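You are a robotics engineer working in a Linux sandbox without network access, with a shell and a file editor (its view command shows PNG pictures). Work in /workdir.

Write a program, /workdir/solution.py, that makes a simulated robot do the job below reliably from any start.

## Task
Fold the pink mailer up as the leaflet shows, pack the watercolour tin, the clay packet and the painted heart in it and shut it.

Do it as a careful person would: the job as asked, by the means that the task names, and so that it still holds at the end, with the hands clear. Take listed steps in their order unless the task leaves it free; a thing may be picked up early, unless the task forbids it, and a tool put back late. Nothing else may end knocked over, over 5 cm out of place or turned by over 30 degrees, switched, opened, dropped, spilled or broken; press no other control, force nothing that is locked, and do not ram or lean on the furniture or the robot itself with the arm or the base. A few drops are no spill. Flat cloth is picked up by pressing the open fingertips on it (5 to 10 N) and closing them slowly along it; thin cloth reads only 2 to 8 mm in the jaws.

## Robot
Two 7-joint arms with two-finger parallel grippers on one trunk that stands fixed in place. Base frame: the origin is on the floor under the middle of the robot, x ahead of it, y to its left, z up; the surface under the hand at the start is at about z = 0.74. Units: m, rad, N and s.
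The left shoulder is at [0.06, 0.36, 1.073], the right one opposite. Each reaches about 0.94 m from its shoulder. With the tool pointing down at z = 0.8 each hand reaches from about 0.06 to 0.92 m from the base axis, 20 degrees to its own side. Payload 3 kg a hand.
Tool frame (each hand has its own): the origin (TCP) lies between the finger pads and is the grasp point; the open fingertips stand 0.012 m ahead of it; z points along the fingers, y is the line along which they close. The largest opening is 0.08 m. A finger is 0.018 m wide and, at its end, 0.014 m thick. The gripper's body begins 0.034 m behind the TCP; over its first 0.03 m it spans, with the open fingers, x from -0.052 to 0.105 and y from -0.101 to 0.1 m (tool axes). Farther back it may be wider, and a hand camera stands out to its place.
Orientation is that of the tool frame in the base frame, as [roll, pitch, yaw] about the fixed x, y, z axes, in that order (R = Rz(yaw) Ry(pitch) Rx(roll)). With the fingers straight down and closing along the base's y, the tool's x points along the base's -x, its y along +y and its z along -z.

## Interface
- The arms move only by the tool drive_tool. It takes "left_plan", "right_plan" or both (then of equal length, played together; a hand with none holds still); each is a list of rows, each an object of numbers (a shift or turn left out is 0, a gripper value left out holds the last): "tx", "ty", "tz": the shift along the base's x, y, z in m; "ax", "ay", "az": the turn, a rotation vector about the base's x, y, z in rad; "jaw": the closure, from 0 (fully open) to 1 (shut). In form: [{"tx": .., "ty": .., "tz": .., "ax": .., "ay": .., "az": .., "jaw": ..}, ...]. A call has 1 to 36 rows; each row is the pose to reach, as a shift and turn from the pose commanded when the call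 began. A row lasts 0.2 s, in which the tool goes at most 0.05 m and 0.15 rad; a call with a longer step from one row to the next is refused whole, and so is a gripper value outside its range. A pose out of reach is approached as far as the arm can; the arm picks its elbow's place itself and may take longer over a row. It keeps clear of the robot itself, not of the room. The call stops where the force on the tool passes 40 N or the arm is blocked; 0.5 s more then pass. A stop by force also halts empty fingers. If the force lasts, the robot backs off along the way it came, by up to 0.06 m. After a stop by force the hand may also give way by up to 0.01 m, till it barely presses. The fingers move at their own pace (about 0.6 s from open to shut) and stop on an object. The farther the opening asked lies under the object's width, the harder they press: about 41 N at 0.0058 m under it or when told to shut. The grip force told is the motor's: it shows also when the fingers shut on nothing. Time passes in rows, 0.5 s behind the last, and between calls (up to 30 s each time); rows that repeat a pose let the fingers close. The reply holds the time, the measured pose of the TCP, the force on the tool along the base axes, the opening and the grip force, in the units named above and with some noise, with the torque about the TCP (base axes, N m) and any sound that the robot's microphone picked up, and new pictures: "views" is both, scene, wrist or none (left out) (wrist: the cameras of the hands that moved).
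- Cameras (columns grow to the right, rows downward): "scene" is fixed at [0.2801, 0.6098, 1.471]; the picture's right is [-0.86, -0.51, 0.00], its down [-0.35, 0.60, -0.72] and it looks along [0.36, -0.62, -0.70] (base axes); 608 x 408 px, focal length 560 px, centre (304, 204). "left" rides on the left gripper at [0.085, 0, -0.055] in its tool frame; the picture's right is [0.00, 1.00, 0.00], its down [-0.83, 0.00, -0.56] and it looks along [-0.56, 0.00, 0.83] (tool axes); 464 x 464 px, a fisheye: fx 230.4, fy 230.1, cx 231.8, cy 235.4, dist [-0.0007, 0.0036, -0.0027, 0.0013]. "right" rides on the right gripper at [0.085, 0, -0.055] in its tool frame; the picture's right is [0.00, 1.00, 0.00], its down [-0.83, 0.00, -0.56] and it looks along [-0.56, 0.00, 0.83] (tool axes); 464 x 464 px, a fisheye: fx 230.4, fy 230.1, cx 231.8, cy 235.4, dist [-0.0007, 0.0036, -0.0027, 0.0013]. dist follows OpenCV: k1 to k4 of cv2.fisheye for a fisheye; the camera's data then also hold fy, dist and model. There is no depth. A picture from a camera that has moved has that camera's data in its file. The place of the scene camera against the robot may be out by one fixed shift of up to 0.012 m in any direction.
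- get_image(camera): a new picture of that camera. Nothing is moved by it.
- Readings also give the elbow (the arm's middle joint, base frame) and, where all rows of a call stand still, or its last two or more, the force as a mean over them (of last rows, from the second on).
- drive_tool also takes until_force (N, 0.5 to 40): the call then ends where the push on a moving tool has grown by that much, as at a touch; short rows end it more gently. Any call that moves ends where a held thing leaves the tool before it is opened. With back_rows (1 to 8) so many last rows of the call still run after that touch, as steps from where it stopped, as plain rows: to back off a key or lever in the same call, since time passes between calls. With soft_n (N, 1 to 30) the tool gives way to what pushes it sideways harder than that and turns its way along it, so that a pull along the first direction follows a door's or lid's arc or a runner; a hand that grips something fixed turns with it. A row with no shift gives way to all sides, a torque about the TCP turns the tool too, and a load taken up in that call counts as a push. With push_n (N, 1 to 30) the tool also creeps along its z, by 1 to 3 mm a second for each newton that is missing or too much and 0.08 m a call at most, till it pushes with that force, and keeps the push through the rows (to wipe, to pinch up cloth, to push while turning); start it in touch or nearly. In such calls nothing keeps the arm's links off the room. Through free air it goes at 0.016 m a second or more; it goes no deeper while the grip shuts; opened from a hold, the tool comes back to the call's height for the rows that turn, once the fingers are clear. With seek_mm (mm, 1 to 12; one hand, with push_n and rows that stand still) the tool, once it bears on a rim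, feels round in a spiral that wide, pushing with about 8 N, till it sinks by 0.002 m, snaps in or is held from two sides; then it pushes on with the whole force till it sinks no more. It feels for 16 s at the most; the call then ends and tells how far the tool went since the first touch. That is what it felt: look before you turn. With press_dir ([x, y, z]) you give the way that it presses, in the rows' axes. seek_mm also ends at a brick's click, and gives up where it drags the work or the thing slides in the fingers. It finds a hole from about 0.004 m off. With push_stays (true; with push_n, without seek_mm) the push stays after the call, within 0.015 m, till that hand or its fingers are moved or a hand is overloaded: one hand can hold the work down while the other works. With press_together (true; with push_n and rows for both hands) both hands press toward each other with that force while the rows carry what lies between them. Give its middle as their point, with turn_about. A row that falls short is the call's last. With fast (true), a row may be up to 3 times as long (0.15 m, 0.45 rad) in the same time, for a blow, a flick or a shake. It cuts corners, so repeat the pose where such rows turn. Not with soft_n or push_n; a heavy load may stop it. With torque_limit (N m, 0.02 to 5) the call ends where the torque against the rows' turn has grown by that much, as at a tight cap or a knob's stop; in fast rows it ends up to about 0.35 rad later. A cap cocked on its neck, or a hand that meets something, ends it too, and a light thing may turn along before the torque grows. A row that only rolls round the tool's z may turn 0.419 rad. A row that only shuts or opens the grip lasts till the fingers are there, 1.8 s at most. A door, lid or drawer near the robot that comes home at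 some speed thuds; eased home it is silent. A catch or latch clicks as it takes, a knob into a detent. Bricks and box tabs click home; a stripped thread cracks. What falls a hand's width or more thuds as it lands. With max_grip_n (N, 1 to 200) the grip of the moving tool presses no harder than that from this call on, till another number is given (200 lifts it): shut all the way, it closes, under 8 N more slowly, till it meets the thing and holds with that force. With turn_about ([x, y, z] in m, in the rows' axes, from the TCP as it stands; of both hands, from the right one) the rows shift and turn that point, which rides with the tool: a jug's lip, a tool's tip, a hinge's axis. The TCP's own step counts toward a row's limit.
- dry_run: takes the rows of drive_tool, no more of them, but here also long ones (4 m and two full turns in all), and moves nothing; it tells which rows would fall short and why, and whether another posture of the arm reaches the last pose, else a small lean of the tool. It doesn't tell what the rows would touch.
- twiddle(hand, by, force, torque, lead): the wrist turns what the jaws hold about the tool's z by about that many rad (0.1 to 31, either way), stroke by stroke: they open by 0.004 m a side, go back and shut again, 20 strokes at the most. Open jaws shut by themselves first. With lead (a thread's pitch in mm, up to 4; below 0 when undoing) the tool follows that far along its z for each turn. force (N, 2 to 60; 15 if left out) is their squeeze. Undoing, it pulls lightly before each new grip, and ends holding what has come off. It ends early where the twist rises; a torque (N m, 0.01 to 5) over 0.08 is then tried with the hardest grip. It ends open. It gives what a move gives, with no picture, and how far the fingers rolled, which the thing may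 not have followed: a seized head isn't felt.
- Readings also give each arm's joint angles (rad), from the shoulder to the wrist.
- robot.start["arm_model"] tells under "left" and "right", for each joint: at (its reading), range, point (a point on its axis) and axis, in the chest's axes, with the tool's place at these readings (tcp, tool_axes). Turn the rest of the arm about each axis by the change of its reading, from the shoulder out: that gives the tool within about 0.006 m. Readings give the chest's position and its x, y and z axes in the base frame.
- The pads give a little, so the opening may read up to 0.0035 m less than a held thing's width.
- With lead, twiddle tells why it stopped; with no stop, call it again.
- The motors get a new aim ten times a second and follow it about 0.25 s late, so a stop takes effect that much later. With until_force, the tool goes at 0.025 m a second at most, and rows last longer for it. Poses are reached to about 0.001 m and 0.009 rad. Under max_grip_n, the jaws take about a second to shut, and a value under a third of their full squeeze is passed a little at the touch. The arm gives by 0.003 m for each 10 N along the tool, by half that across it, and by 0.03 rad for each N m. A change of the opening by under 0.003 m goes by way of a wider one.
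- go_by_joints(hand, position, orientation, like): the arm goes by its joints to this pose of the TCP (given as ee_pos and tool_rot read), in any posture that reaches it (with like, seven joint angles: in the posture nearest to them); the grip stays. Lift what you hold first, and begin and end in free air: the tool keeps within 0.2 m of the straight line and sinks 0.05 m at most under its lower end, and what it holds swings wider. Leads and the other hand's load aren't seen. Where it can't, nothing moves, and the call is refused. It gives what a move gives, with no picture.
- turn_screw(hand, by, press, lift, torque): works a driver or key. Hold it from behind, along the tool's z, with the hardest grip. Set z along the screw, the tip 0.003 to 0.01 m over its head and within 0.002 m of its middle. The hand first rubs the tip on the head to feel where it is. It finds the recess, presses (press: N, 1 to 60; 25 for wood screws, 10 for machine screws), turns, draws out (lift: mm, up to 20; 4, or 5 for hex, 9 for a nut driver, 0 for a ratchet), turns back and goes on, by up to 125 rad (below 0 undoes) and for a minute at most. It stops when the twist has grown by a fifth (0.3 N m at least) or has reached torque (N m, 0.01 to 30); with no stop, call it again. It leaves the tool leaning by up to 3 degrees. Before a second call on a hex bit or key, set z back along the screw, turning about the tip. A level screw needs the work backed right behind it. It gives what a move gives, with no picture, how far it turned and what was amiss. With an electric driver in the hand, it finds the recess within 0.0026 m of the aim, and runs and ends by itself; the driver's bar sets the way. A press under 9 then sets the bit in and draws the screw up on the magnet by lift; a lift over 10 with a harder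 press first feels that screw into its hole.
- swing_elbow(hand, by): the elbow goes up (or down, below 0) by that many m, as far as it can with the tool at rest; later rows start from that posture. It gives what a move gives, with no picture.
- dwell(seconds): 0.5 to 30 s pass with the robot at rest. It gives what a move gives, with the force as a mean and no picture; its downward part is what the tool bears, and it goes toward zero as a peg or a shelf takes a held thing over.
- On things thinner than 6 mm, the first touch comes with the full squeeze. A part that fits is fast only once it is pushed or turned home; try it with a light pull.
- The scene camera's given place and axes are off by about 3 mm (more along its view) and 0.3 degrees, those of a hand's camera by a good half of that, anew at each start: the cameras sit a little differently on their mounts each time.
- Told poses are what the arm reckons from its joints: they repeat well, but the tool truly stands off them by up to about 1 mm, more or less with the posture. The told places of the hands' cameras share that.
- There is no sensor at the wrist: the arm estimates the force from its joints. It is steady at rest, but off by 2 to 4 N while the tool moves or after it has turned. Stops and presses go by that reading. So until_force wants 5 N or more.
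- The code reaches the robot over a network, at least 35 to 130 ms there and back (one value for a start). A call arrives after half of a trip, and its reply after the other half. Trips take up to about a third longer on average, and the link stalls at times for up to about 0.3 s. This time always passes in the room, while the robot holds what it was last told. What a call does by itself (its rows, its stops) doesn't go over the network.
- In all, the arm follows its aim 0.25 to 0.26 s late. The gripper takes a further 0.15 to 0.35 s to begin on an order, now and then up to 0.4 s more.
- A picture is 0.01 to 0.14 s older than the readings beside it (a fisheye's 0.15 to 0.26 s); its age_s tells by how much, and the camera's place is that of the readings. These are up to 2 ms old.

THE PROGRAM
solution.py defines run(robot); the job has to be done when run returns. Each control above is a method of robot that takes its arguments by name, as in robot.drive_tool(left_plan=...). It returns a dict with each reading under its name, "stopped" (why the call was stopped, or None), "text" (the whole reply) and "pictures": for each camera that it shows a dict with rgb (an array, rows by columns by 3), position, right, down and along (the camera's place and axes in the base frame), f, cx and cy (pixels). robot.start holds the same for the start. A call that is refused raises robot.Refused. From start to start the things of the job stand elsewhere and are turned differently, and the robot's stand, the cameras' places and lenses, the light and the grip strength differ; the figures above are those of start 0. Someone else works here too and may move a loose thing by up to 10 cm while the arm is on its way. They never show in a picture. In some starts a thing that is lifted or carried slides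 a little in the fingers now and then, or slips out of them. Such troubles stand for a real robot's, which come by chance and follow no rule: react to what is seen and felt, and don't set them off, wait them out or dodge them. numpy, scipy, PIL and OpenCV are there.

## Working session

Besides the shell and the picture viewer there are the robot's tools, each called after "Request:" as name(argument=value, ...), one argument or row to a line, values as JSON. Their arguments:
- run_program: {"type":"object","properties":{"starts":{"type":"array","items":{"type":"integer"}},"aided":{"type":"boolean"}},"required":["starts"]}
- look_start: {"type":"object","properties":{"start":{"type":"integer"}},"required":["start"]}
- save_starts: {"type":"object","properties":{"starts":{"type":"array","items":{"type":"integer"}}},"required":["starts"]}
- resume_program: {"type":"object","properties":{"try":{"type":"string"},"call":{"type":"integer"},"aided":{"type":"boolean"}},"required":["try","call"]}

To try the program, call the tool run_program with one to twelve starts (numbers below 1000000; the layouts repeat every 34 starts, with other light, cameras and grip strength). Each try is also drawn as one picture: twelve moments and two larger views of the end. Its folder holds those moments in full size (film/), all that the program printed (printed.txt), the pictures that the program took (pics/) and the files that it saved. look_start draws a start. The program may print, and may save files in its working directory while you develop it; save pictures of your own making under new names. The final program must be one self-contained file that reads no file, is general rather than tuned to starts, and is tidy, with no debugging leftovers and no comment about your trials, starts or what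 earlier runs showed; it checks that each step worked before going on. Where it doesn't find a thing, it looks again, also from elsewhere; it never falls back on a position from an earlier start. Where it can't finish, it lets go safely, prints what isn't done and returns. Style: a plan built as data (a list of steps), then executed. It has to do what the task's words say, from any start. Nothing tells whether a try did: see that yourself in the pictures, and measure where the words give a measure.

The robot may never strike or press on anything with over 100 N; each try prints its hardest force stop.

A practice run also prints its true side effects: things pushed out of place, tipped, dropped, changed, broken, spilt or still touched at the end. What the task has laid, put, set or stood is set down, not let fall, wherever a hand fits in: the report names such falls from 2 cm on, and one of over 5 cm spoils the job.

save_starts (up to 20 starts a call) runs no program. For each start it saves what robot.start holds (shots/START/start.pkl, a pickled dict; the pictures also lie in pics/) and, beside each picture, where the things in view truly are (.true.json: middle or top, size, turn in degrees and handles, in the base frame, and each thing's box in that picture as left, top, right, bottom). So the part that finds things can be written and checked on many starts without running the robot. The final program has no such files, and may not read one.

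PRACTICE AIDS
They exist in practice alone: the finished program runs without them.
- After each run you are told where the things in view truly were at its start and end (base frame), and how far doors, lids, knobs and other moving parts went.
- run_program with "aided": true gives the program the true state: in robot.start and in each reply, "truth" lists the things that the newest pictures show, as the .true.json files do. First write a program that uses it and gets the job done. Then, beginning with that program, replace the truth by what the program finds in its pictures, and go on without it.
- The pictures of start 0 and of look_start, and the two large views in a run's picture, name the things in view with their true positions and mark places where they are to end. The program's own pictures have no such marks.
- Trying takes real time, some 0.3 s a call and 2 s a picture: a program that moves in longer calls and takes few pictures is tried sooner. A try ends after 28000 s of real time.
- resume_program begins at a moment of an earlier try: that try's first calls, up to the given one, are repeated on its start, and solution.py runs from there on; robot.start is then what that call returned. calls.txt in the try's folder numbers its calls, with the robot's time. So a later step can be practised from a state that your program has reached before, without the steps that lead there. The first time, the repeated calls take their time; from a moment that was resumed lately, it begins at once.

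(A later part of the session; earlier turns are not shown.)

```bash
cd /workdir && cat src/b_vision.py
```

```text
# ---------------------------------------------------------------- the mailer's shape

def blank_panels():
    """name: (parent, point on the hinge, hinge axis, outline on the flat blank)"""
    def mirrored(half):
        return half + [(x, -y) for x, y in half[::-1]]

    panels = {
        'floor': (None, (0, 0), Z, mirrored([(-54, 88), (54, 88)])),
        'front': ('floor', (-54, 0), Y, mirrored([(-106, 4), (-110, 9), (-116.5, 11), (-116.5, 85), (-54, 85)])),
        'back': ('floor', (54, 0), -Y, mirrored([(54, 85), (117, 85)])),
        'lid': ('back', (117, 0), -Y, mirrored([(117, 77), (222, 77)])),
        'tuck': ('lid', (222, 0), -Y, mirrored([(222, 71), (264, 71), (275, 66), (280, 55)])),
    }
    ear = [(56.5, 85), (56.5, 131), (60, 134.5), (99, 134.5), (113, 110), (115, 85)]
    sided = {
        'front ear': ('front', 85, [(-x, y) for x, y in ear]),
        'back ear': ('back', 85, ear),
        'wing': ('lid', 77, [(119.5, 77), (130, 100), (150, 118), (166, 130), (198, 130), (216, 77)]),
        'outer': ('floor', 88.2, [(-54, 88.2), (54, 88.2), (54, 151.2), (-54, 151.2)]),
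        'top': ('{} outer', 151.2, [(-51, 151.2), (51, 151.2), (51, 158.1), (-51, 158.1)]),
        'inner': ('{} top', 158.1, [(-51, 158.1), (51, 158.1), (48.5, 220), (-48.5, 220)]),
    }
    for side, s in SIDE.items():
        for name, (parent, hinge, outline) in sided.items():
            panels[f'{side} {name}'] = (parent.format(side), (0, s * hinge), s * X, [(x, s * y) for x, y in outline])
    return panels


def rim_points(outline, spacing=6):
    corners = np.array(outline, float)
    runs = [np.linspace(a, b, int(np.linalg.norm(b - a) / spacing) + 1, endpoint=False)
            for a, b in zip(corners, np.roll(corners, -1, 0))]
    return np.pad(np.concatenate(runs), ((0, 0), (0, 1)))


PANELS = blank_panels()
RIMS = {name: rim_points(panel[3]) for name, panel in PANELS.items()}
HALF_CARD = 1.5
MOUNT_SPREAD = {(side, i): spread for side in SIDE for i, spread in enumerate([1.5, 1.5, 2, 0.2, 0.2, 0.2])}
FLAT = dict.fromkeys(['x', 'y', 'tipped', *PANELS, *MOUNT_SPREAD], 0.0)


def panel_poses(shape):
    """A shape holds the floor's x, y, turn ('floor') and backward tip, every hinge's angle and the cameras' misalignment."""
    poses = {None: (np.eye(3), np.array([shape['x'], shape['y'], HALF_CARD]))}
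    for name, (parent, pivot, axis, _) in PANELS.items():
        R, t = poses[parent]
        folded = R @ turn(axis, shape[name])
        if parent is None:
            R, folded, pivot = folded, folded @ turn(Y, shape['tipped']), (54, 0)
        poses[name] = (folded, t + (R - folded)[:, :2] @ pivot)
    return poses


def faces(shape, eye):
    """The rim of each panel's face that is turned to the eye."""
    poses = panel_poses(shape)
    rims = []
    for name, rim in RIMS.items():
        R, t = poses[name]
        rims.append(rim @ R.T + t + R[:, 2] * np.clip((eye - t) @ R[:, 2] / 10, -HALF_CARD, HALF_CARD))
    return rims


# ---------------------------------------------------------------- seeing

MAGENTA = np.float32([1, -1.75, 0.75])  # nil on white, wood and the blue table


def sample(image, pixels, outside=0):
    pixels = pixels.astype(np.float32)
    return cv2.remap(image, pixels[..., 0], pixels[..., 1], cv2.INTER_LINEAR, borderValue=outside)


def level_grid(xs, ys, height):
    return np.stack(np.meshgrid(xs, ys, [height], indexing='ij'), -1)[:, :, 0]


class View:
    """One picture, its camera, and which of its pixels are pink or may be hidden by the robot."""

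    def __init__(self, side, picture, shape, robot_balls=()):
        self.side, self.picture = side, picture
        self.align(shape)
        self.rgb = cv2.GaussianBlur(np.asarray(picture['rgb'], np.float32), (0, 0), 0.7)
        self.tone = np.log(self.rgb + 4)
        self.warm = self.tone[..., 0] - self.tone[..., 2]
        magenta, light = self.tone @ MAGENTA, self.rgb[..., 1]
        cast = np.median(magenta[(magenta < 0.18) & (light > 50) & (light < 200)])
        glare = np.clip((light - 225) / 15, 0, 1)
        share = (magenta - cast * np.interp(light, [180, 250], [1, 0])) / np.interp(light, [100, 180, 250], [0.4, 0.3, 0.03])
        self.pink = np.float32(np.clip(1.6 * share - 0.3, 0, 1) * (1 - glare) + 0.5 * glare)
        self.rosy = self.rgb @ MAGENTA + 15 * self.pink
        rows, cols = np.indices(self.pink.shape)
        hidden = np.uint8(np.hypot(cols - picture['cx'], rows - picture['cy']) > 1.08 * picture['f'])
        ring = np.array([[cosd(a), sind(a)] for a in range(0, 360, 20)])
        for centre, radius in robot_balls:
            sight = centre - self.eye
            distance = np.linalg.norm(sight)
            if sight @ self.axes[2] > 0 and distance > 1.1 * radius:
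                across = np.linalg.svd(sight[None])[2][1:] * radius / np.sqrt(1 - (radius / distance) ** 2)
                cv2.fillPoly(hidden, [np.int32(self.project(centre + ring @ across))], 1)
        self.vote = np.float32((2 * self.pink - 1 + 0.5 * glare) * ((hidden == 0) | (self.pink > 0.7)))
        self.clear = np.float32(hidden == 0)
        self.legible = np.float32(1 - glare)

    def align(self, shape):
        offset = np.array([shape[self.side, i] for i in range(6)])
        told = np.array([self.picture[axis] for axis in ('right', 'down', 'along')])
        self.eye = np.array(self.picture['position']) * 1000 - TABLE + offset[:3] @ told
        self.axes = turn(offset[3:], 1) @ told

    def project(self, points):
        picture = self.picture
        q = (points - self.eye) @ self.axes.T
        radius = np.hypot(q[..., 0], q[..., 1]) + 1e-9
        angle = np.arctan2(radius, q[..., 2])
        scale = angle * np.polyval([*picture['dist'][::-1], 1], np.minimum(angle, 1.6) ** 2) / radius
        return q[..., :2] * scale[..., None] * [picture['f'], picture['fy']] + [picture['cx'] - 0.5, picture['cy'] - 0.5]

    def outline(self, shape):
        self.align(shape)
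        rims = faces(shape, self.eye)
        return np.split(self.project(np.concatenate(rims)), np.cumsum([len(r) for r in rims])[:-1])

    def cover(self, polygons):
        mask = np.zeros(self.pink.shape, np.uint8)
        for polygon in polygons:
            cv2.fillPoly(mask, [np.int32(polygon * 16)], 1, shift=4)
        return mask

    def overlap(self, shape):
        """Pink pixels less other pixels under the shape."""
        mask = self.cover(self.outline(shape))
        return cv2.mean(self.vote, mask)[0] * cv2.countNonZero(mask)

    def midpoints(self, shape):
        return np.concatenate([(p + np.roll(p, -1, 0)) / 2 for p in self.outline(shape)])

    def edge_offsets(self, shape, reach):
        """For the rim pieces on the silhouette: index, outward normal, pixels to where the pink ends (or nan)."""
        polygons = self.outline(shape)
        mask = np.float32(self.cover(polygons))
        run = np.concatenate([np.roll(p, -1, 0) - p for p in polygons])
        middle = np.concatenate(polygons) + run / 2
        normal = run[:, ::-1] * [1, -1] / (np.linalg.norm(run, axis=1, keepdims=True) + 1e-9)
        normal *= np.concatenate([[np.sign(cv2.contourArea(np.float32(p), True))] * len(p) for p in polygons])[:, None]

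        def along(image, steps):
            return sample(image, middle[:, None] + normal[:, None] * np.array(steps)[:, None])

        index = np.flatnonzero((along(mask, [2, 4, 6]).max(1) < 0.5) & (along(self.clear, [-3, 0, 3]).min(1) > 0.5)
                               & (along(self.legible, [-3, 3]).max(1) > 0.5))
        steps = np.arange(-reach - 3, reach + 3.1, 0.5)
        windows = np.lib.stride_tricks.sliding_window_view(along(self.pink, steps), 13, axis=1)[index]
        drop = windows[..., :6].mean(2) - windows[..., 7:].mean(2)
        best = np.argmax(drop - 0.2 * np.abs(steps[6:-6]) / reach, axis=1)
        each = np.arange(len(index))
        profile = np.lib.stride_tricks.sliding_window_view(along(self.rosy, steps), 13, axis=1)[index, best]
        fall = np.maximum(-np.diff(profile), 0) ** 2 + 1e-9
        offset = steps[6:-6][best] + fall @ np.arange(-2.75, 3, 0.5) / fall.sum(1)
        return index, normal[index], np.where(drop[each, best] > 0.3, offset, np.nan)

    def from_above(self, image, xs, ys, height=0.0):
        return sample(image, self.project(level_grid(xs, ys, height)))


def refine(views, guess, spread, reaches=(14, 10, 7, 5, 3, 3)):
    """Fits the shape's silhouette to the pink edges; also gives the share of the silhouette that agrees."""
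    keys = list(spread)
    shape = dict(guess)
    stiffness = np.array([spread[k] for k in keys], float) ** -2
    agreement = 0
    for reach in reaches:
        slopes, offsets = [], []
        for view in views:
            index, normal, offset = view.edge_offsets(shape, reach)
            here = view.midpoints(shape)[index]
            moved = [view.midpoints({**shape, k: shape[k] + 0.2})[index] for k in keys]
            slopes.append(np.stack([((m - here) * normal).sum(1) / 0.2 for m in moved], 1))
            offsets.append(offset)
        slopes, offsets = np.concatenate(slopes), np.nan_to_num(np.concatenate(offsets), nan=1e3)
        agreement = np.sum(np.abs(offsets) < 2.5) / max(len(offsets), 40)
        weight = 0.15 / (1 + (offsets / (0.6 * reach)) ** 2) ** 2
        pull = stiffness * [guess[k] - shape[k] for k in keys]
        step = np.linalg.solve((slopes.T * weight) @ slopes + np.diag(stiffness), (slopes.T * weight) @ offsets + pull)
        shape.update({k: shape[k] + d for k, d in zip(keys, step)})
    return shape, agreement


def search(views, guess, spread):
    """Tries each uncertain value in turn over a wide range and keeps what covers the pink best."""
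    def merit(shape):
        return sum(v.overlap(shape) for v in views) - 25 * sum(abs(shape[k] - guess[k]) / s for k, s in spread.items())

    shape = dict(guess)
    for steps in ([-6, -4.5, -3, -2, -1, 0, 1, 2, 3, 4.5, 6], [-2, -1, -0.5, 0, 0.5, 1, 2]):
        for key, size in spread.items():
            values = shape[key] + size * np.array(steps)
            if key not in ('x', 'y', 'floor'):
                values = np.unique(np.clip(values, 0, 100))
            shape = max(({**shape, key: value} for value in values), key=merit)
    return shape


def hinge_by_edges(view, shape, name):
    """The angle at which a panel's rim best follows the picture's edges: for pink card in front of pink card."""
    edges = cv2.GaussianBlur(np.hypot(*np.gradient(view.tone[..., 1])), (0, 0), 2)

    def strength(angle):
        R, t = panel_poses({**shape, name: angle})[name]
        return np.sqrt(sample(edges, view.project(RIMS[name] @ R.T + t)[None])).mean()

    return max(range(0, 111, 3), key=strength)


def find_blank(views, flat):
    """Where the flat blank lies, searched over the whole table."""
    cell = 4
    xs, ys = np.arange(50, 1150, cell), np.arange(-600, 900, cell)
    votes = sum(view.from_above(view.vote, xs, ys, 3) for view in views)
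    best = (-np.inf, None)
    for angle in range(-60, 61, 4):
        shape = {**flat, 'x': 300, 'y': 300, 'floor': angle}
        stencil = np.zeros((600 // cell, 600 // cell), np.float32)
        for rim in faces(shape, 1000 * Z):
            cv2.fillPoly(stencil, [np.int32(np.round(rim[:, 1::-1] / cell))], 1)
        _, score, _, (col, row) = cv2.minMaxLoc(cv2.matchTemplate(votes, stencil, cv2.TM_CCORR))
        if score > best[0]:
            best = (score, {**shape, 'x': xs[row] + 300.0, 'y': ys[col] + 300.0})
    return best[1]


def find_table_edge(views, shape):
    """The x at which the warm floor gives way to the blue table, on both sides of the blank; None if unseen."""
    xs = np.arange(shape['x'] - 330, shape['x'], 1.0)
    found = []
    for view in views:
        ys = shape['y'] + np.arange(-250, 251, 10.0)
        warm = view.from_above(np.clip(view.warm, -0.1, 0.3), xs, ys)
        plain = view.from_above(view.clear * (view.pink < 0.5), xs, ys)
        for column, ok in zip(warm.T, plain.T):
            drop = np.convolve(column, np.repeat([-0.1, 0.1], 10), 'valid') * (np.convolve(ok, np.ones(20), 'valid') > 19.5)
            if drop.max() > 0.25:
                found.append(xs[drop.argmax()] + 9.5)
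    return np.median(found) if len(found) >= 8 else None


# ---------------------------------------------------------------- the gifts

def bar(up, left, height, width):
    return [(up + a * height / 2, left + b * width / 2) for a, b in ((1, 1), (1, -1), (-1, -1), (-1, 1))]


PAINTS = [(150, 55, 55), (160, 95, 50), (165, 135, 45), (60, 105, 75), (75, 110, 150), (115, 80, 135)]
HALF_HEART = [(-20, 0), (-8, 13), (0, 21), (7, 24.5), (15, 22), (19.5, 16), (19.5, 8), (13, 0)]
GIFT_HEIGHT, BOARD_HEIGHT = 16, 6
GIFT_SIZES = {'tin': (44, 70), 'clay': (36, 62), 'heart': (39, 49)}
GIFT_LOOKS = {  # size of the patch that is matched, its ground colour, and the marks on it
    'tin': ((38, 64), (35, 55, 85), [(bar(1, 0, 4, 56), (90, 105, 125)), (bar(13, 15, 5, 28), (90, 105, 125))]
            + [(bar(-12, 25 - 10 * i, 8.5, 8.5), paint) for i, paint in enumerate(PAINTS)]),
    'clay': ((30, 58), (150, 138, 100), [(bar(6.2, left, 5, width), (115, 88, 58)) for left, width in ((19, 12), (3.5, 14), (-15.5, 19))]
             + [(bar(-5.6, left, 3, width), (126, 104, 72)) for left, width in ((6.5, 22), (-12.5, 10))]),
    'heart': ((48, 56), (130, 105, 80), [(HALF_HEART + [(u, -v) for u, v in HALF_HEART[::-1]], (130, 40, 50))]),
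}
SURE = {'tin': 0.55, 'clay': 0.6, 'heart': 0.8}  # the least score of a true match
HUES = {'tin': (0.1, -0.35), 'clay': (0.1, 0.6), 'heart': (1.3, 0.95), 'card': (0.5, 0.45), 'sunlit card': (0.2, 0.15)}


def gift_features(name, tone, cell):
    """What the gift is known by, with shadows taken out as far as may be."""
    red, green, blue = tone.transpose(2, 0, 1)
    if name == 'heart':
        return (tone @ MAGENTA)[..., None]
    light = green if name == 'tin' else blue  # sunlight bleaches the packet's other colours
    ground = cv2.morphologyEx(light, cv2.MORPH_CLOSE, np.ones((int(9 / cell) | 1,) * 2))
    ink = np.clip(ground - light, 0, 0.6)
    if name == 'tin':
        return np.dstack([red - green, blue - green, 0.3 * ink])
    return np.float32(np.dstack([2 * (red - green), ink, 3 * np.gradient(ground, cell, axis=0)]))


def match_gift(view, name, centre, top, reach, angles, cell):
    """Matches of the gift's top face near centre, one for each turn, best first: score, x, y, turn."""
    size, ground, marks = GIFT_LOOKS[name]
    drawn = np.full((size[0] * 4, size[1] * 4, 3), ground, np.float32)
    for outline, colour in marks:
        cv2.fillPoly(drawn, [np.int32((np.array(outline) * 4 + np.array(size) * 2)[:, ::-1])], colour)
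    drawn = cv2.resize(cv2.GaussianBlur(drawn, (0, 0), 4), None, fx=0.25 / cell, fy=0.25 / cell, interpolation=cv2.INTER_AREA)
    pattern = gift_features(name, np.log(drawn + 4), cell)
    pattern -= pattern.mean((0, 1))
    us, vs = [(np.arange(n + 2 * int(reach / cell)) - int(reach / cell) - (n - 1) / 2) * cell for n in pattern.shape[:2]]
    grid = level_grid(us, vs, top)
    matches = []
    for angle in angles:
        R = turn(Z, angle)
        tone = sample(view.tone, view.project(grid @ R.T + [*centre, 0]))
        seen = gift_features(name, tone, cell)
        if name == 'heart':  # its sides are as red as its top: keep what is red at the foot too
            seen = np.minimum(seen, gift_features(name, sample(view.tone, view.project(grid @ R.T + [*centre, -GIFT_HEIGHT])), cell))
        likeness = cv2.matchTemplate(seen, pattern, cv2.TM_CCOEFF_NORMED)
        if name == 'clay':
            beige = np.float32(tone[..., 1] - tone[..., 2] > 0.02)
            likeness *= cv2.matchTemplate(beige, np.ones(pattern.shape[:2], np.float32), cv2.TM_CCORR) / pattern[..., 0].size
        contrast = np.maximum(cv2.matchTemplate(seen, pattern, cv2.TM_CCORR) / np.sum(pattern ** 2), 1e-3)
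        _, score, _, (col, row) = cv2.minMaxLoc(likeness * np.minimum(1, np.minimum(2 * contrast, 2 / contrast)))
        matches.append((score, *(centre + R[:2, :2] @ (np.array([row, col]) - int(reach / cell)) * cell), angle))
    return sorted(matches, reverse=True)


def ground_under(view, place):
    """The height of what a gift lies on: the wooden board, or the blue table."""
    ring = np.array([[place[0] + 45 * cosd(a), place[1] + 45 * sind(a), BOARD_HEIGHT] for a in range(0, 360, 10)])
    wooden = sample(view.warm, view.project(ring[None])) > np.percentile(view.warm[view.clear > 0], 25) + 0.25
    return BOARD_HEIGHT * (wooden.mean() > 0.55)


def find_gift(view, name, centre, top, reach):
    rough = match_gift(view, name, centre, top, reach, range(-180, 180, 8), 1.5)[:5]
    return max(match_gift(view, name, (x, y), top, 4, np.arange(-6, 7, 1.5) + a, 0.5)[0] for _, x, y, a in rough)


def box_contents(view, origin, axes):
    """The gifts that show in the box, known by colour however they lie, and the range of y that each takes up."""
    xs, ys = np.arange(-44.0, 52), np.arange(-80.0, 81)
    tone = sample(view.tone, view.project(level_grid(xs, ys, 2 * HALF_CARD + GIFT_HEIGHT) @ axes.T + origin))
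    hue = np.dstack([tone @ MAGENTA, tone[..., 0] - tone[..., 2]])
    nearest = np.array(list(HUES))[np.argmin([np.linalg.norm(hue - known, axis=2) for known in HUES.values()], axis=0)]
    contents = {}
    for name in GIFT_SIZES:
        patch = cv2.morphologyEx(np.uint8(nearest == name), cv2.MORPH_OPEN, np.ones((5, 5)))
        patch = cv2.morphologyEx(patch, cv2.MORPH_CLOSE, np.ones((7, 7)))
        for first, _, across, _, area in cv2.connectedComponentsWithStats(patch)[2][1:]:
            if area > 700 and across > 15:
                contents[name] = (ys[first], ys[first] + across)
    return contents
```

```bash
cd /workdir && cat src/c_arms.py
```

```text
# ---------------------------------------------------------------- moving

DOWN = np.diag([-1.0, 1.0, -1.0])
TIP = np.array([0, 0, 12.0])
FLANK = 8.7 * X  # from a fingertip's middle to its side toward the camera
FINGER = 14.0  # a fingertip's thickness
OPEN = 80.0
UPPER_ARM_TWIST = 0.6  # rad
STIFFNESS = 2.6  # N for each mm that a pressing hand is held back


def attitude(yaw=0, lean=0, toward=0):
    """Fingers down and, at yaw 0, the camera on the robot's side; then the wrist leans toward an azimuth."""
    return turn([-sind(toward), cosd(toward), 0], lean) @ turn(Z, yaw) @ DOWN


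def camera_out(s, lean):
    """Jaws along x, the wrist leaning to its own side, the camera on that side too."""
    return attitude(-90 * s, lean, 90 * s)


def camera_in(s, lean):
    return attitude(90 * s, lean, 90 * s)


def pose(point, R, opening=None, at=TIP):
    """The hand's pose that puts its point `at` on `point`."""
    return np.array(point, float) - R @ at, R, opening


def both(way):
    return {side: way(s) for side, s in SIDE.items()}


def lean_and_yaw(side, R):
    """Splits an attitude so that steps between two attitudes turn the wrist the way it can go."""
    up = -R[:, 2]
    slant = np.hypot(up[0], up[1]) + 1e-12
    lean = np.array([-up[1], up[0], 0]) / slant * np.degrees(np.arctan2(slant, up[2]))
    spin = turn(lean, -1) @ R @ DOWN
    middle = -22 * SIDE[side]
    return lean + Z * ((np.degrees(np.arctan2(spin[1, 0], spin[0, 0])) - middle + 180) % 360 - 180 + middle)


class Arms:
    """Drives both hands through poses given in a frame that lies on the table."""

    def __init__(self, robot):
        self.robot = robot
        self.reply = robot.dwell(seconds=0.5)
        self.origin, self.axes = np.zeros(3), np.eye(3)
        self.aim = {side: self.measured(side) for side in SIDE}
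        self.clicks = 0

    def measured(self, side):
        return (np.array(self.reply[f'{side}_ee_pos']) * 1000 - TABLE,
                Rotation.from_euler('xyz', self.reply[f'{side}_tool_rot']).as_matrix())

    def local(self, point):
        return self.axes.T @ (point - self.origin)

    def tip(self, side, at=TIP):
        place, R = self.measured(side)
        return self.local(place + R @ at)

    def force(self, side):
        return self.axes.T @ self.reply[f'{side}_force']

    def gap(self, side):
        return self.reply[f'{side}_finger_gap'] * 1000

    def shifted(self, side, shift=(0, 0, 0), opening=None):
        place, R = self.aim[side]
        return self.local(place) + shift, self.axes.T @ R, opening

    def wait(self, seconds):
        self.reply = self.robot.dwell(seconds=seconds)

    def rows_along(self, ways, pace):
        """Cuts the ways into rows of at most `pace` mm; both hands pass their nth poses together."""
        rows = {side: [] for side in ways}
        last = {side: (self.aim[side][0], lean_and_yaw(side, self.aim[side][1])) for side in ways}
        for k in range(max(map(len, ways.values()))):
            goals = {}
            for side, way in ways.items():
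                place, R, opening = way[min(k, len(way) - 1)]
                goals[side] = (self.origin + self.axes @ place, lean_and_yaw(side, self.axes @ R), opening)
            count = 1 + int(max(max(np.linalg.norm(goal[0] - last[side][0]) / pace,
                                    np.linalg.norm(goal[1] - last[side][1]) / 7.5) for side, goal in goals.items()))
            for side, goal in goals.items():
                for place, angles in zip(*(np.linspace(a, b, count + 1)[1:] for a, b in zip(last[side], goal))):
                    rows[side].append((place, turn(angles * [1, 1, 0], 1) @ attitude(angles[2]), goal[2]))
                last[side] = goal[:2]
        return rows

    def as_plan(self, side, rows):
        start, start_R = self.aim[side]
        plan = []
        for place, R, opening in rows:
            change = [*(place - start) / 1000, *Rotation.from_matrix(R @ start_R.T).as_rotvec()]
            plan.append(dict(zip(('tx', 'ty', 'tz', 'ax', 'ay', 'az'), map(float, change))))
            if opening is not None:
                plan[-1]['jaw'] = float(np.clip(1 - opening / OPEN, 0, 1))
        return plan

    def drive(self, rows, options):
        """Makes one call and tells how many rows are dealt with; card that gives way in the jaws is no reason to stop."""
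        self.reply = self.robot.drive_tool(**{f'{side}_plan': self.as_plan(side, rows[side]) for side in rows}, **options)
        self.clicks += self.reply['text'].count('click')
        self.aim.update({side: rows[side][-1][:2] for side in rows})
        stop = self.reply['stopped'] or 'a pose was out of reach' * ('out of reach' in self.reply['text'])
        if stop:
            self.aim = {side: self.measured(side) for side in SIDE}
            slack = re.search(r'row (\d+).*left the tool', self.reply['text'])
            if slack:
                return int(slack[1])
            require('until_force' in options or 'left the tool' in stop, stop)
        return max(map(len, rows.values()))

    def move(self, left=None, right=None, pace=45, free=False, **options):
        """Takes a pose or a list of poses for each hand that moves; `free` says that they end in free air."""
        ways = {side: way if isinstance(way, list) else [way] for side, way in zip(SIDE, (left, right)) if way}
        rows = self.rows_along(ways, pace)
        while any(rows.values()):
            done = self.drive({side: rows[side][:36] for side in ways}, options)
            rows = {side: rows[side][done:] for side in ways}
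        if free:
            self.aim.update({side: self.measured(side) for side in ways})

    def go(self, side, way, **options):
        self.move(**{side: way}, **options)

    def untwist(self, side):
        """Brings an arm whose shoulder has wound itself up back to its plain posture; the hand stays."""
        joints = [float(q) for q in self.reply[f'{side}_joint angles']]
        twist = joints[2] - UPPER_ARM_TWIST
        if abs(twist) > 0.25:
            self.reply = self.robot.go_by_joints(
                hand=side, position=list(self.reply[f'{side}_ee_pos']), orientation=list(self.reply[f'{side}_tool_rot']),
                like=[joints[0] + twist, joints[1], UPPER_ARM_TWIST, *joints[3:]])
            self.aim[side] = self.measured(side)

    def balls(self):
        """Spheres that roughly fill the hands and forearms."""
        for side in SIDE:
            place, R = self.measured(side)
            parts = [((0, s * (self.gap(side) / 2 + y), z), r)
                     for s in (1, -1) for y, z, r in ((7, 4, 15), (12, -14, 16), (15, -30, 18))]
            parts += [((0, y, z), 27) for y in range(-84, 85, 12) for z in (-54, -90)]
            parts += [((92, 0, -65), 27), ((55, 0, -82), 20), ((-40, 0, -62), 28)]
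            yield from ((place + R @ centre, radius) for centre, radius in parts)
            wrist, elbow = place - 220 * R[:, 2], np.array(self.reply[f'{side}_elbow']) * 1000 - TABLE
            yield place - 140 * R[:, 2], 58
            yield from ((centre, 85) for centre in np.linspace(wrist, elbow, 7))

    def views(self, shape, sides=tuple(SIDE)):
        self.wait(0.5)
        return [View(side, self.robot.get_image(camera=side)['pictures'][side], shape, self.balls()) for side in sides]


class Job:
    """What is known of the work so far."""

    def __init__(self, robot):
        self.arms = Arms(robot)
        self.shape = dict(FLAT)
        self.table_edge = None
        self.gifts = {}
        self.lifted = set()
        self.contents = {}

    def believe(self, shape):
        self.shape = shape
        self.arms.origin, self.arms.axes = np.array([shape['x'], shape['y'], 0]), turn(Z, shape['floor'])

    def stand_back(self, height=190, yaw=90):
        self.arms.move(**both(lambda s: pose([-20, s * 230, height], attitude(-yaw * s, 20, 90 * s), OPEN)), free=True)
        for side in SIDE:
            self.arms.untwist(side)

    def fit(self, views, expected):
        """Finds the mailer in the views, given the angles that are expected to have changed."""
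        guess = {**self.shape, **expected}
        changed = {**dict.fromkeys(expected, 12), 'x': 8, 'y': 8, 'floor': 4}
        spread = {**dict.fromkeys(['back', 'front', 'lid', 'tuck', 'left wing', 'right wing'], 3), **changed}
        shape, agreement = refine(views, search(views, guess, changed), spread)
        if agreement < 0.7:
            for _ in range(2):
                guess = search(views, guess, {'x': 22, 'y': 22, 'floor': 7})
            shape, agreement = max((shape, agreement), refine(views, search(views, guess, changed), spread), key=lambda f: f[1])
        if agreement > 0.5:
            self.believe(shape)
        return agreement

    def look(self, expected=None):
        """Takes both hands to the sides and finds the mailer, from other places if need be."""
        for height, yaw in ((190, 90), (260, 45), (300, 110)):
            self.stand_back(height, yaw)
            if self.fit(self.arms.views(self.shape), expected or {}) > 0.5:
                return
        raise Trouble('the mailer is not to be seen as it should be')

    def let_go(self):
        """Opens both hands and draws them out along their fingers and up."""
        arms = self.arms
        for side in SIDE:
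            opening = min(OPEN, arms.gap(side) + 14)
            back = -arms.shifted(side)[1][:, 2]
            rise = Z * max(0, 170 - arms.tip(side)[2] - 70 * back[2])
            try:
                arms.go(side, [arms.shifted(side, shift, opening) for shift in [0 * Z] * 4 + [10 * back, 70 * back, 70 * back + rise]],
                        pace=15, free=True, max_grip_n=200)
            except (Trouble, arms.robot.Refused) as trouble:
                print(f'The {side} hand could not draw back all the way: {trouble}')
```

```bash
cd /workdir && sed -n 1,290p src/d_steps.py
```

```text
# ---------------------------------------------------------------- getting ready

PLACE_SPREAD = {'x': 20, 'y': 20, 'floor': 10}
RIGHT_SHOULDER = np.array([60, -360, 0])


def survey(job):
    """Finds the blank, the table's edge and the gifts, and how the cameras sit on the hands."""
    arms = job.arms
    arms.move(**{side: arms.shifted(side, Z * max(0, 300 - arms.tip(side)[2])) for side in SIDE}, free=True)
    views = arms.views(FLAT)
    shape, agreement = refine(views, find_blank(views, FLAT), PLACE_SPREAD)
    if agreement < 0.6:
        arms.move(**{side: arms.shifted(side, [-40, 60 * s, 40]) for side, s in SIDE.items()}, free=True)
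        raise Trouble('the blank is not in view')
    job.believe(shape)
    views = []
    for height, yaw in ((250, 10), (150, 140), (190, 70)):
        job.stand_back(height, yaw)
        views += arms.views(shape)
    shape, agreement = refine(views, shape, {**PLACE_SPREAD, **MOUNT_SPREAD})
    require(agreement > 0.75, 'the views of the blank disagree')
    job.believe(shape)
    job.table_edge = find_table_edge(views, shape)
    require(job.table_edge is not None, "the table's edge is not in view")
    for name in ('tin', 'heart'):
        score, x, y, _ = find_gift(views[1], name, (shape['x'] + 30, shape['y'] - 370), BOARD_HEIGHT + GIFT_HEIGHT, 220)
        job.gifts[name] = np.array([x, y]) if score > SURE[name] else seek_gift(job, name)[0]
    job.gifts['clay'] = (job.gifts['tin'] + job.gifts['heart']) / 2


def work_place(job):
    """Where the front wall overhangs the table's edge and the right hand has room beside the gifts."""
    y = max(120, *(place[1] + 375 for place in job.gifts.values()))
    run_up = 1.6 * abs(job.shape['floor']) + 0.1 * abs(y - job.shape['y'])
    return np.array([np.clip(min(520, job.shape['x'] - run_up), job.table_edge + 68, job.table_edge + 96), y, 0])


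def slide_to_edge(job):
    """A fingertip in the nook behind each side flap slides the blank along the table."""
    arms = job.arms

    def nook(s, clear, z):
        return np.array([54 + clear, s * (150 + clear), z])

    def finger(s, point, heading=np.eye(3)):
        return pose(point, heading @ attitude(0, lean * (s < 0), 180), 0, TIP + FLANK)

    for _ in range(3):
        before = arms.origin
        lean = np.interp(np.linalg.norm(before + arms.axes @ nook(-1, 10, 0) - RIGHT_SHOULDER), [760, 850], [0, 28])
        arms.move(**both(lambda s: finger(s, nook(s, 10, 70))), free=True)
        require(job.fit(arms.views(job.shape), {}) > 0.5, 'the blank is no longer under the hands')
        if np.linalg.norm(arms.origin - before) < 5:
            break
    arms.move(**both(lambda s: [finger(s, nook(s, 9, z)) for z in (30, 10, 4)]), free=True)
    arms.move(**both(lambda s: finger(s, nook(s, 9, -1.5))), pace=0.7)
    level = {s: arms.tip(side, TIP + FLANK)[2] + 0.7 for side, s in SIDE.items()}
    goal, square = arms.local(work_place(job)), arms.axes.T
    arms.move(**both(lambda s: [finger(s, nook(s, clear, level[s])) for clear in (9, 9, 0)]
                     + [finger(s, goal + square @ nook(s, 0, level[s]), square)]), pace=5)
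    arms.move(**{side: [arms.shifted(side, [6, 6 * s, z]) for z in (3, 80)] for side, s in SIDE.items()}, free=True)
    job.look()
    require(55 < job.shape['x'] - job.table_edge < 104 and abs(job.shape['floor']) < 6
            and job.shape['y'] > work_place(job)[1] - 20, "the blank is not at the table's edge")


def hold_down(arms, side, x, y, R, force, clearance=14):
    """Presses the card on the table with the open fingertips."""
    arms.go(side, [pose([x, y, z], R, OPEN) for z in (80, 40, clearance)], free=True)
    unloaded = arms.force(side)
    arms.go(side, pose([x, y, 2.5], R), pace=3.5)
    for _ in range(2):
        push = arms.force(side) - unloaded
        arms.go(side, arms.shifted(side, [*push[:2] / 4, -np.clip(force - push[2], -9, 9) / STIFFNESS]), pace=3)


def lift_off(arms, side):
    arms.go(side, [arms.shifted(side, z * Z) for z in (5, 10, 15, 40, 85)], free=True)


# ---------------------------------------------------------------- front and back walls

def scoop(hinge, radius, angle, lean, depth=18, roll=0):
    """The right finger's side under the overhanging edge, which swings about a hinge; the tip stands `depth` beyond it."""
    point = [hinge - radius * cosd(angle) - HALF_CARD * sind(angle), -72, HALF_CARD + radius * sind(angle) - HALF_CARD * cosd(angle)]
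    return pose(point, attitude(180, lean, 180) @ turn(X, roll), 0, TIP + FLANK - depth * Z)


def start_creases(job):
    """Lifts the overhanging edge: first with the back wall held down, then with the floor held down."""
    arms = job.arms

    def floor_at(a):
        return scoop(54, 171.5, a, 40 - 0.1 * a, roll=np.interp(a, [8, 44], [0, 22]))

    def wall_at(a):
        return scoop(-54, 64.5 + 0.04 * a * (a < 50), a, np.interp(a, [0, 70], [40, 25]))

    arms.move(left=pose([90, 70, 110], attitude(180, 12), OPEN), right=pose([-90, -200, 120], attitude(110), 0), free=True)
    hold_down(arms, 'left', 90, 70, attitude(180, 12), 15)
    arms.go('right', [pose([-140, -85, 80], attitude(170, 15, 180), 0), scoop(54, 195, 0, 40)], free=True)
    arms.go('right', [scoop(54, r, 0, 40) for r in (187, 179, 172)] + [floor_at(a) for a in [*range(4, 65, 4), 66, 66, 66]], pace=12)
    arms.go('right', [floor_at(a) for a in range(60, -1, -6)] + [scoop(54, 180, 0, 40)], pace=20)
    lift_off(arms, 'left')
    arms.go('left', pose([18, 65, 100], attitude(180, 15)), free=True)
    hold_down(arms, 'left', 18, 65, attitude(180, 15), 22, clearance=30)
    arms.go('right', [wall_at(a) for a in range(0, 76, 5)] + [scoop(-54, 47, 80, 25, 0)] + [scoop(-54, 50, 92, 25, 0)] * 3, pace=8)
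    arms.go('right', [scoop(-54, r, a, 25, 0) for r, a in ((50, 70), (50, 55), (75, 35))], pace=15)
    arms.go('right', pose([-130, -130, 110], attitude(160, 10, 180)), free=True)
    lift_off(arms, 'left')


def hold_flap(arms, side):
    s = SIDE[side]
    hold_down(arms, side, 0, s * 178, camera_out(s, 15), 24)


def raise_front(job):
    """Bends the front wall well past upright, so that it springs back to nearly upright."""
    arms = job.arms

    def finger(x, z):
        return pose([x, -55, z], camera_out(1, 20), 0, TIP + FLANK + 13 * Y)

    def wall_at(a):
        return finger(-54 - 50 * cosd(a) - HALF_CARD * sind(a), HALF_CARD + 50 * sind(a) - HALF_CARD * cosd(a))

    hold_flap(arms, 'right')
    arms.go('left', [finger(-90, 100), finger(-120, 70), finger(-120, 45), finger(-118, 22)], free=True)
    arms.go('left', [finger(-104, 24), finger(-88, 36), finger(-72, 45)] + [wall_at(a) for a in range(90, 146, 5)], pace=8)
    arms.wait(10)
    arms.go('left', [wall_at(a) for a in range(135, 69, -10)] + [finger(-95, 50)], pace=15)
    arms.go('left', [finger(-100, 90), pose([-40, 150, 130], camera_out(1, 20))], free=True)
    lift_off(arms, 'right')


def raise_back(job):
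    """Sweeps back wall, lid and tuck over together from their far end."""
    arms = job.arms

    def finger(x, z, lean=0, y=40):
        return pose([x, y, z], attitude(0, lean, 180), 0, TIP + FLANK)

    def under_edge(a, inset=3):
        return finger(56 + (226 - inset) * cosd(a) + HALF_CARD * sind(a), 226 * sind(a) - 25, np.interp(a, [20, 60], [6, 0]))

    def on_face(a):
        return finger(54 + 203 * cosd(a) + HALF_CARD * sind(a), HALF_CARD + 203 * sind(a) - HALF_CARD * cosd(a),
                      np.interp(a, [110, 140], [0, -15]))

    first = max(job.shape['back'] - 3, 15)
    hold_flap(arms, 'right')
    arms.go('left', [pose([150, 200, 200], attitude(-45), 0), finger(280, 135, 10), under_edge(first, -8)], free=True)
    arms.go('left', [under_edge(a) for a in np.arange(first, 91, 5)] + [on_face(a) for a in [*range(95, 141, 5), 143]], pace=21)
    arms.wait(10)
    arms.go('left', [on_face(a) for a in range(130, 89, -10)]
            + [under_edge(80), under_edge(70), finger(130, 260), finger(60, 270, y=220)], free=True)
    lift_off(arms, 'right')


# ---------------------------------------------------------------- ears and side walls

def fold_ears(job, side):
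    """Starts each ear with one finger, then closes the jaws on both and pushes them into the box."""
    arms, s = job.arms, SIDE[side]
    R = camera_in(s, 50)

    def one(end, inward, y, z=23):
        opening = 62 - inward
        return pose([end * (56 - inward - opening / 2), s * y, z], R, opening, TIP + FLANK)

    def two(inward, y, z=23):
        return pose([0, s * y, z], R, 112 - 2 * inward, TIP + FLANK)

    above = pose([-20, s * 210, 130], attitude(0, 20, 90 * s), 76)
    arms.move(**{side: above, OTHER[side]: pose([0, -s * 178, 80], camera_out(-s, 15))}, free=True)
    hold_flap(arms, OTHER[side])
    arms.go(side, one(1, -14, 180, 80), free=True)
    for end in (1, -1):
        arms.go(side, [one(end, -14, 150), one(end, -14, 127)], pace=20, free=True)
        arms.go(side, [one(end, *place) for place in ((5, 127), (21, 122), (21, 122), (32, 113), (39, 101))], pace=8)
        arms.go(side, [one(end, 32, 118), one(end, 16, 135), one(end, 16, 150)], pace=20)
    arms.go(side, [two(16, 150), two(16, 122)], pace=20, free=True)
    arms.go(side, [two(21, 121), two(32, 113), two(39, 100), two(38, 80), two(38, 80), two(42, 64)], pace=8)
    arms.wait(8)
    arms.go(side, [two(42, 110), two(42, 150, 40)], pace=20, free=True)
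    view, = arms.views(job.shape, [side])
    for ear in (f'{side} front ear', f'{side} back ear'):
        job.shape[ear] = hinge_by_edges(view, job.shape, ear)
    arms.go(side, [two(42, 190, 90), above], free=True)
    lift_off(arms, OTHER[side])


def on_front_wall(s, angle, opening, height=45, roll=0, sink=0):
    """Jaws astride the front wall near one end; `roll` tips the whole blank toward that end."""
    rolled, fulcrum = turn(X, -s * roll), s * 110 * Y
    point = np.array([-54 - height * cosd(angle), s * 55, HALF_CARD + height * sind(angle) - sink])
    return pose(fulcrum + rolled @ (point - fulcrum), rolled @ turn(Y, angle - 90) @ camera_out(s, 25), opening)


WALL_X = -8  # where the hand works on a side wall, clear of the lid


def flap_arc(angle):
    return 88.2 + 112 * cosd(angle), 112 * sind(angle)


def inner_finger(s, y, z, lean, opening=0, face=FINGER):
    """The finger nearer the box's middle, with its back (or, with face 0, its pad) at y, z."""
    return pose([WALL_X, s * y, z], attitude(0, lean, 90 * s), opening, TIP - s * (opening / 2 + face) * Y)


def raise_side(job, side):
    """With the front wall held upright by the other hand, gets a finger under the flap and stands the wall up."""
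    arms, s, other = job.arms, SIDE[side], OTHER[side]
    front = job.shape['front']

    def under(y, z):
        return pose([WALL_X, s * y, z], camera_in(s, 50), 0, TIP + FLANK)

    arms.move(**{other: on_front_wall(-s, front, 36, 110), side: pose([0, s * 230, 130], attitude(0, 20, 90 * s), 0)}, free=True)
    arms.move(**{other: on_front_wall(-s, front, 36), side: under(232, 70)}, free=True)
    arms.go(other, [on_front_wall(-s, front, opening) for opening in (26, 16, 8, 0, 0)])
    require(1 < arms.gap(other) < 6, 'the fingers missed the front wall')
    arms.move(**{other: [on_front_wall(-s, a, 0, sink=1) for a in np.linspace(front, 87, 4)]
                 + [on_front_wall(-s, 87, 0, roll=roll) for roll in range(1, 8)], side: [under(232, 70)] * 10 + [under(232, 22)]}, pace=20)
    arms.go(side, under(204, 22), pace=10)
    arms.go(other, [on_front_wall(-s, 87, 0, roll=roll, sink=1) for roll in (6, 4, 2, 0)])
    arms.go(side, [under(*flap_arc(a)) for a in range(15, 76, 6)], pace=15)
    arms.go(side, [under(*flap_arc(60)), under(*flap_arc(45)), under(230, 90), inner_finger(s, 215, 70, 45)], pace=25)
    arms.go(side, [inner_finger(s, *flap_arc(a), 45) for a in range(30, 91, 6)], pace=15)
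    arms.go(side, [inner_finger(s, 88 - 6 * k, 112 - 2 * k, 45, 10 * k) for k in range(1, 7)], pace=6)
    arms.go(side, inner_finger(s, 48, 81, 45, 62, face=0), pace=8)


def lock_side(arms, side):
    """Rolls the inner wall down between the jaws, squeezes the double wall and presses its tabs into the floor."""
    s = SIDE[side]

    def rolling(slope, reach, lean):
        y, z = 81.3 - reach * cosd(slope) - HALF_CARD * sind(slope), 64.5 - reach * sind(slope) + HALF_CARD * cosd(slope)
        return inner_finger(s, y, z, lean, (91 - y) / cosd(lean), face=0)

    def nipping(width, lean, opening):
        return pose([WALL_X, s * 89.7, 27], attitude(0, lean, 90 * s), opening, TIP + s * width / 2 * Y)

    def astride(z, opening=0):
        return pose([WALL_X, s * 84.7, z], DOWN, opening)

    arms.clicks = 0
    arms.go(side, [rolling(-10, 38, 40), rolling(0, 38, 40)]
            + [rolling(slope, 36, lean) for slope, lean in ((10, 35), (20, 30), (25, 20), (35, 15), (45, 10), (55, 5))], pace=8)
    arms.go(side, [rolling(62, 38, 0), rolling(68, 39, 0), rolling(73, 40, 0)], pace=5)
    for _ in range(3):
        arms.go(side, [nipping(width, lean, width) for width, lean in ((19, 2), (16, 4), (13, 6))], pace=5, max_grip_n=200)
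        for _ in range(4):
            arms.go(side, [nipping(10, lean, 0) for lean in (7, 7, 7, 7, 3, 0)], pace=5)
            if arms.gap(side) < 10.5:
                break
        arms.go(side, [astride(27)] * 3 + [astride(17)], pace=1.5, max_grip_n=5)
        if arms.clicks:
            break
        arms.go(side, astride(27), pace=3)
    require(arms.clicks, 'the tabs did not click home')
    arms.go(side, [astride(12)] * 3, pace=1.5)
    arms.go(side, [astride(12 - np.clip((29 - arms.force(side)[2]) / STIFFNESS, 0, 5))] * 15, pace=1)
    arms.go(side, [astride(28, 40)] * 3
            + [astride(74, 40), pose([WALL_X, s * 200, 130], DOWN, 40)], pace=20, free=True, max_grip_n=200)


def fold_side(job, side):
    """Stands a side wall up and locks it, while the other hand keeps the back wall upright by the lid."""
    arms, other = job.arms, OTHER[side]
    s = SIDE[other]

    def behind_lid(x, z):
        return pose([x, s * 50, z], camera_out(s, 25), OPEN, TIP + s * OPEN / 2 * Y)

    raise_side(job, side)
    if job.shape[f'{other} outer'] > 80:
        lock_side(arms, side)
        release_front_wall(arms, other)
        return
    release_front_wall(arms, other)
    arms.go(other, [behind_lid(-30, 250), behind_lid(150, 250), behind_lid(150, 192)], free=True)
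    arms.go(other, [behind_lid(120, 192), behind_lid(80, 203), behind_lid(48, 205)], pace=8)
    lock_side(arms, side)
    arms.go(other, [arms.shifted(other, shift) for shift in ([30, 0, 0], [30, 0, 60], [-80, s * 150, 60])], pace=25, free=True)
```

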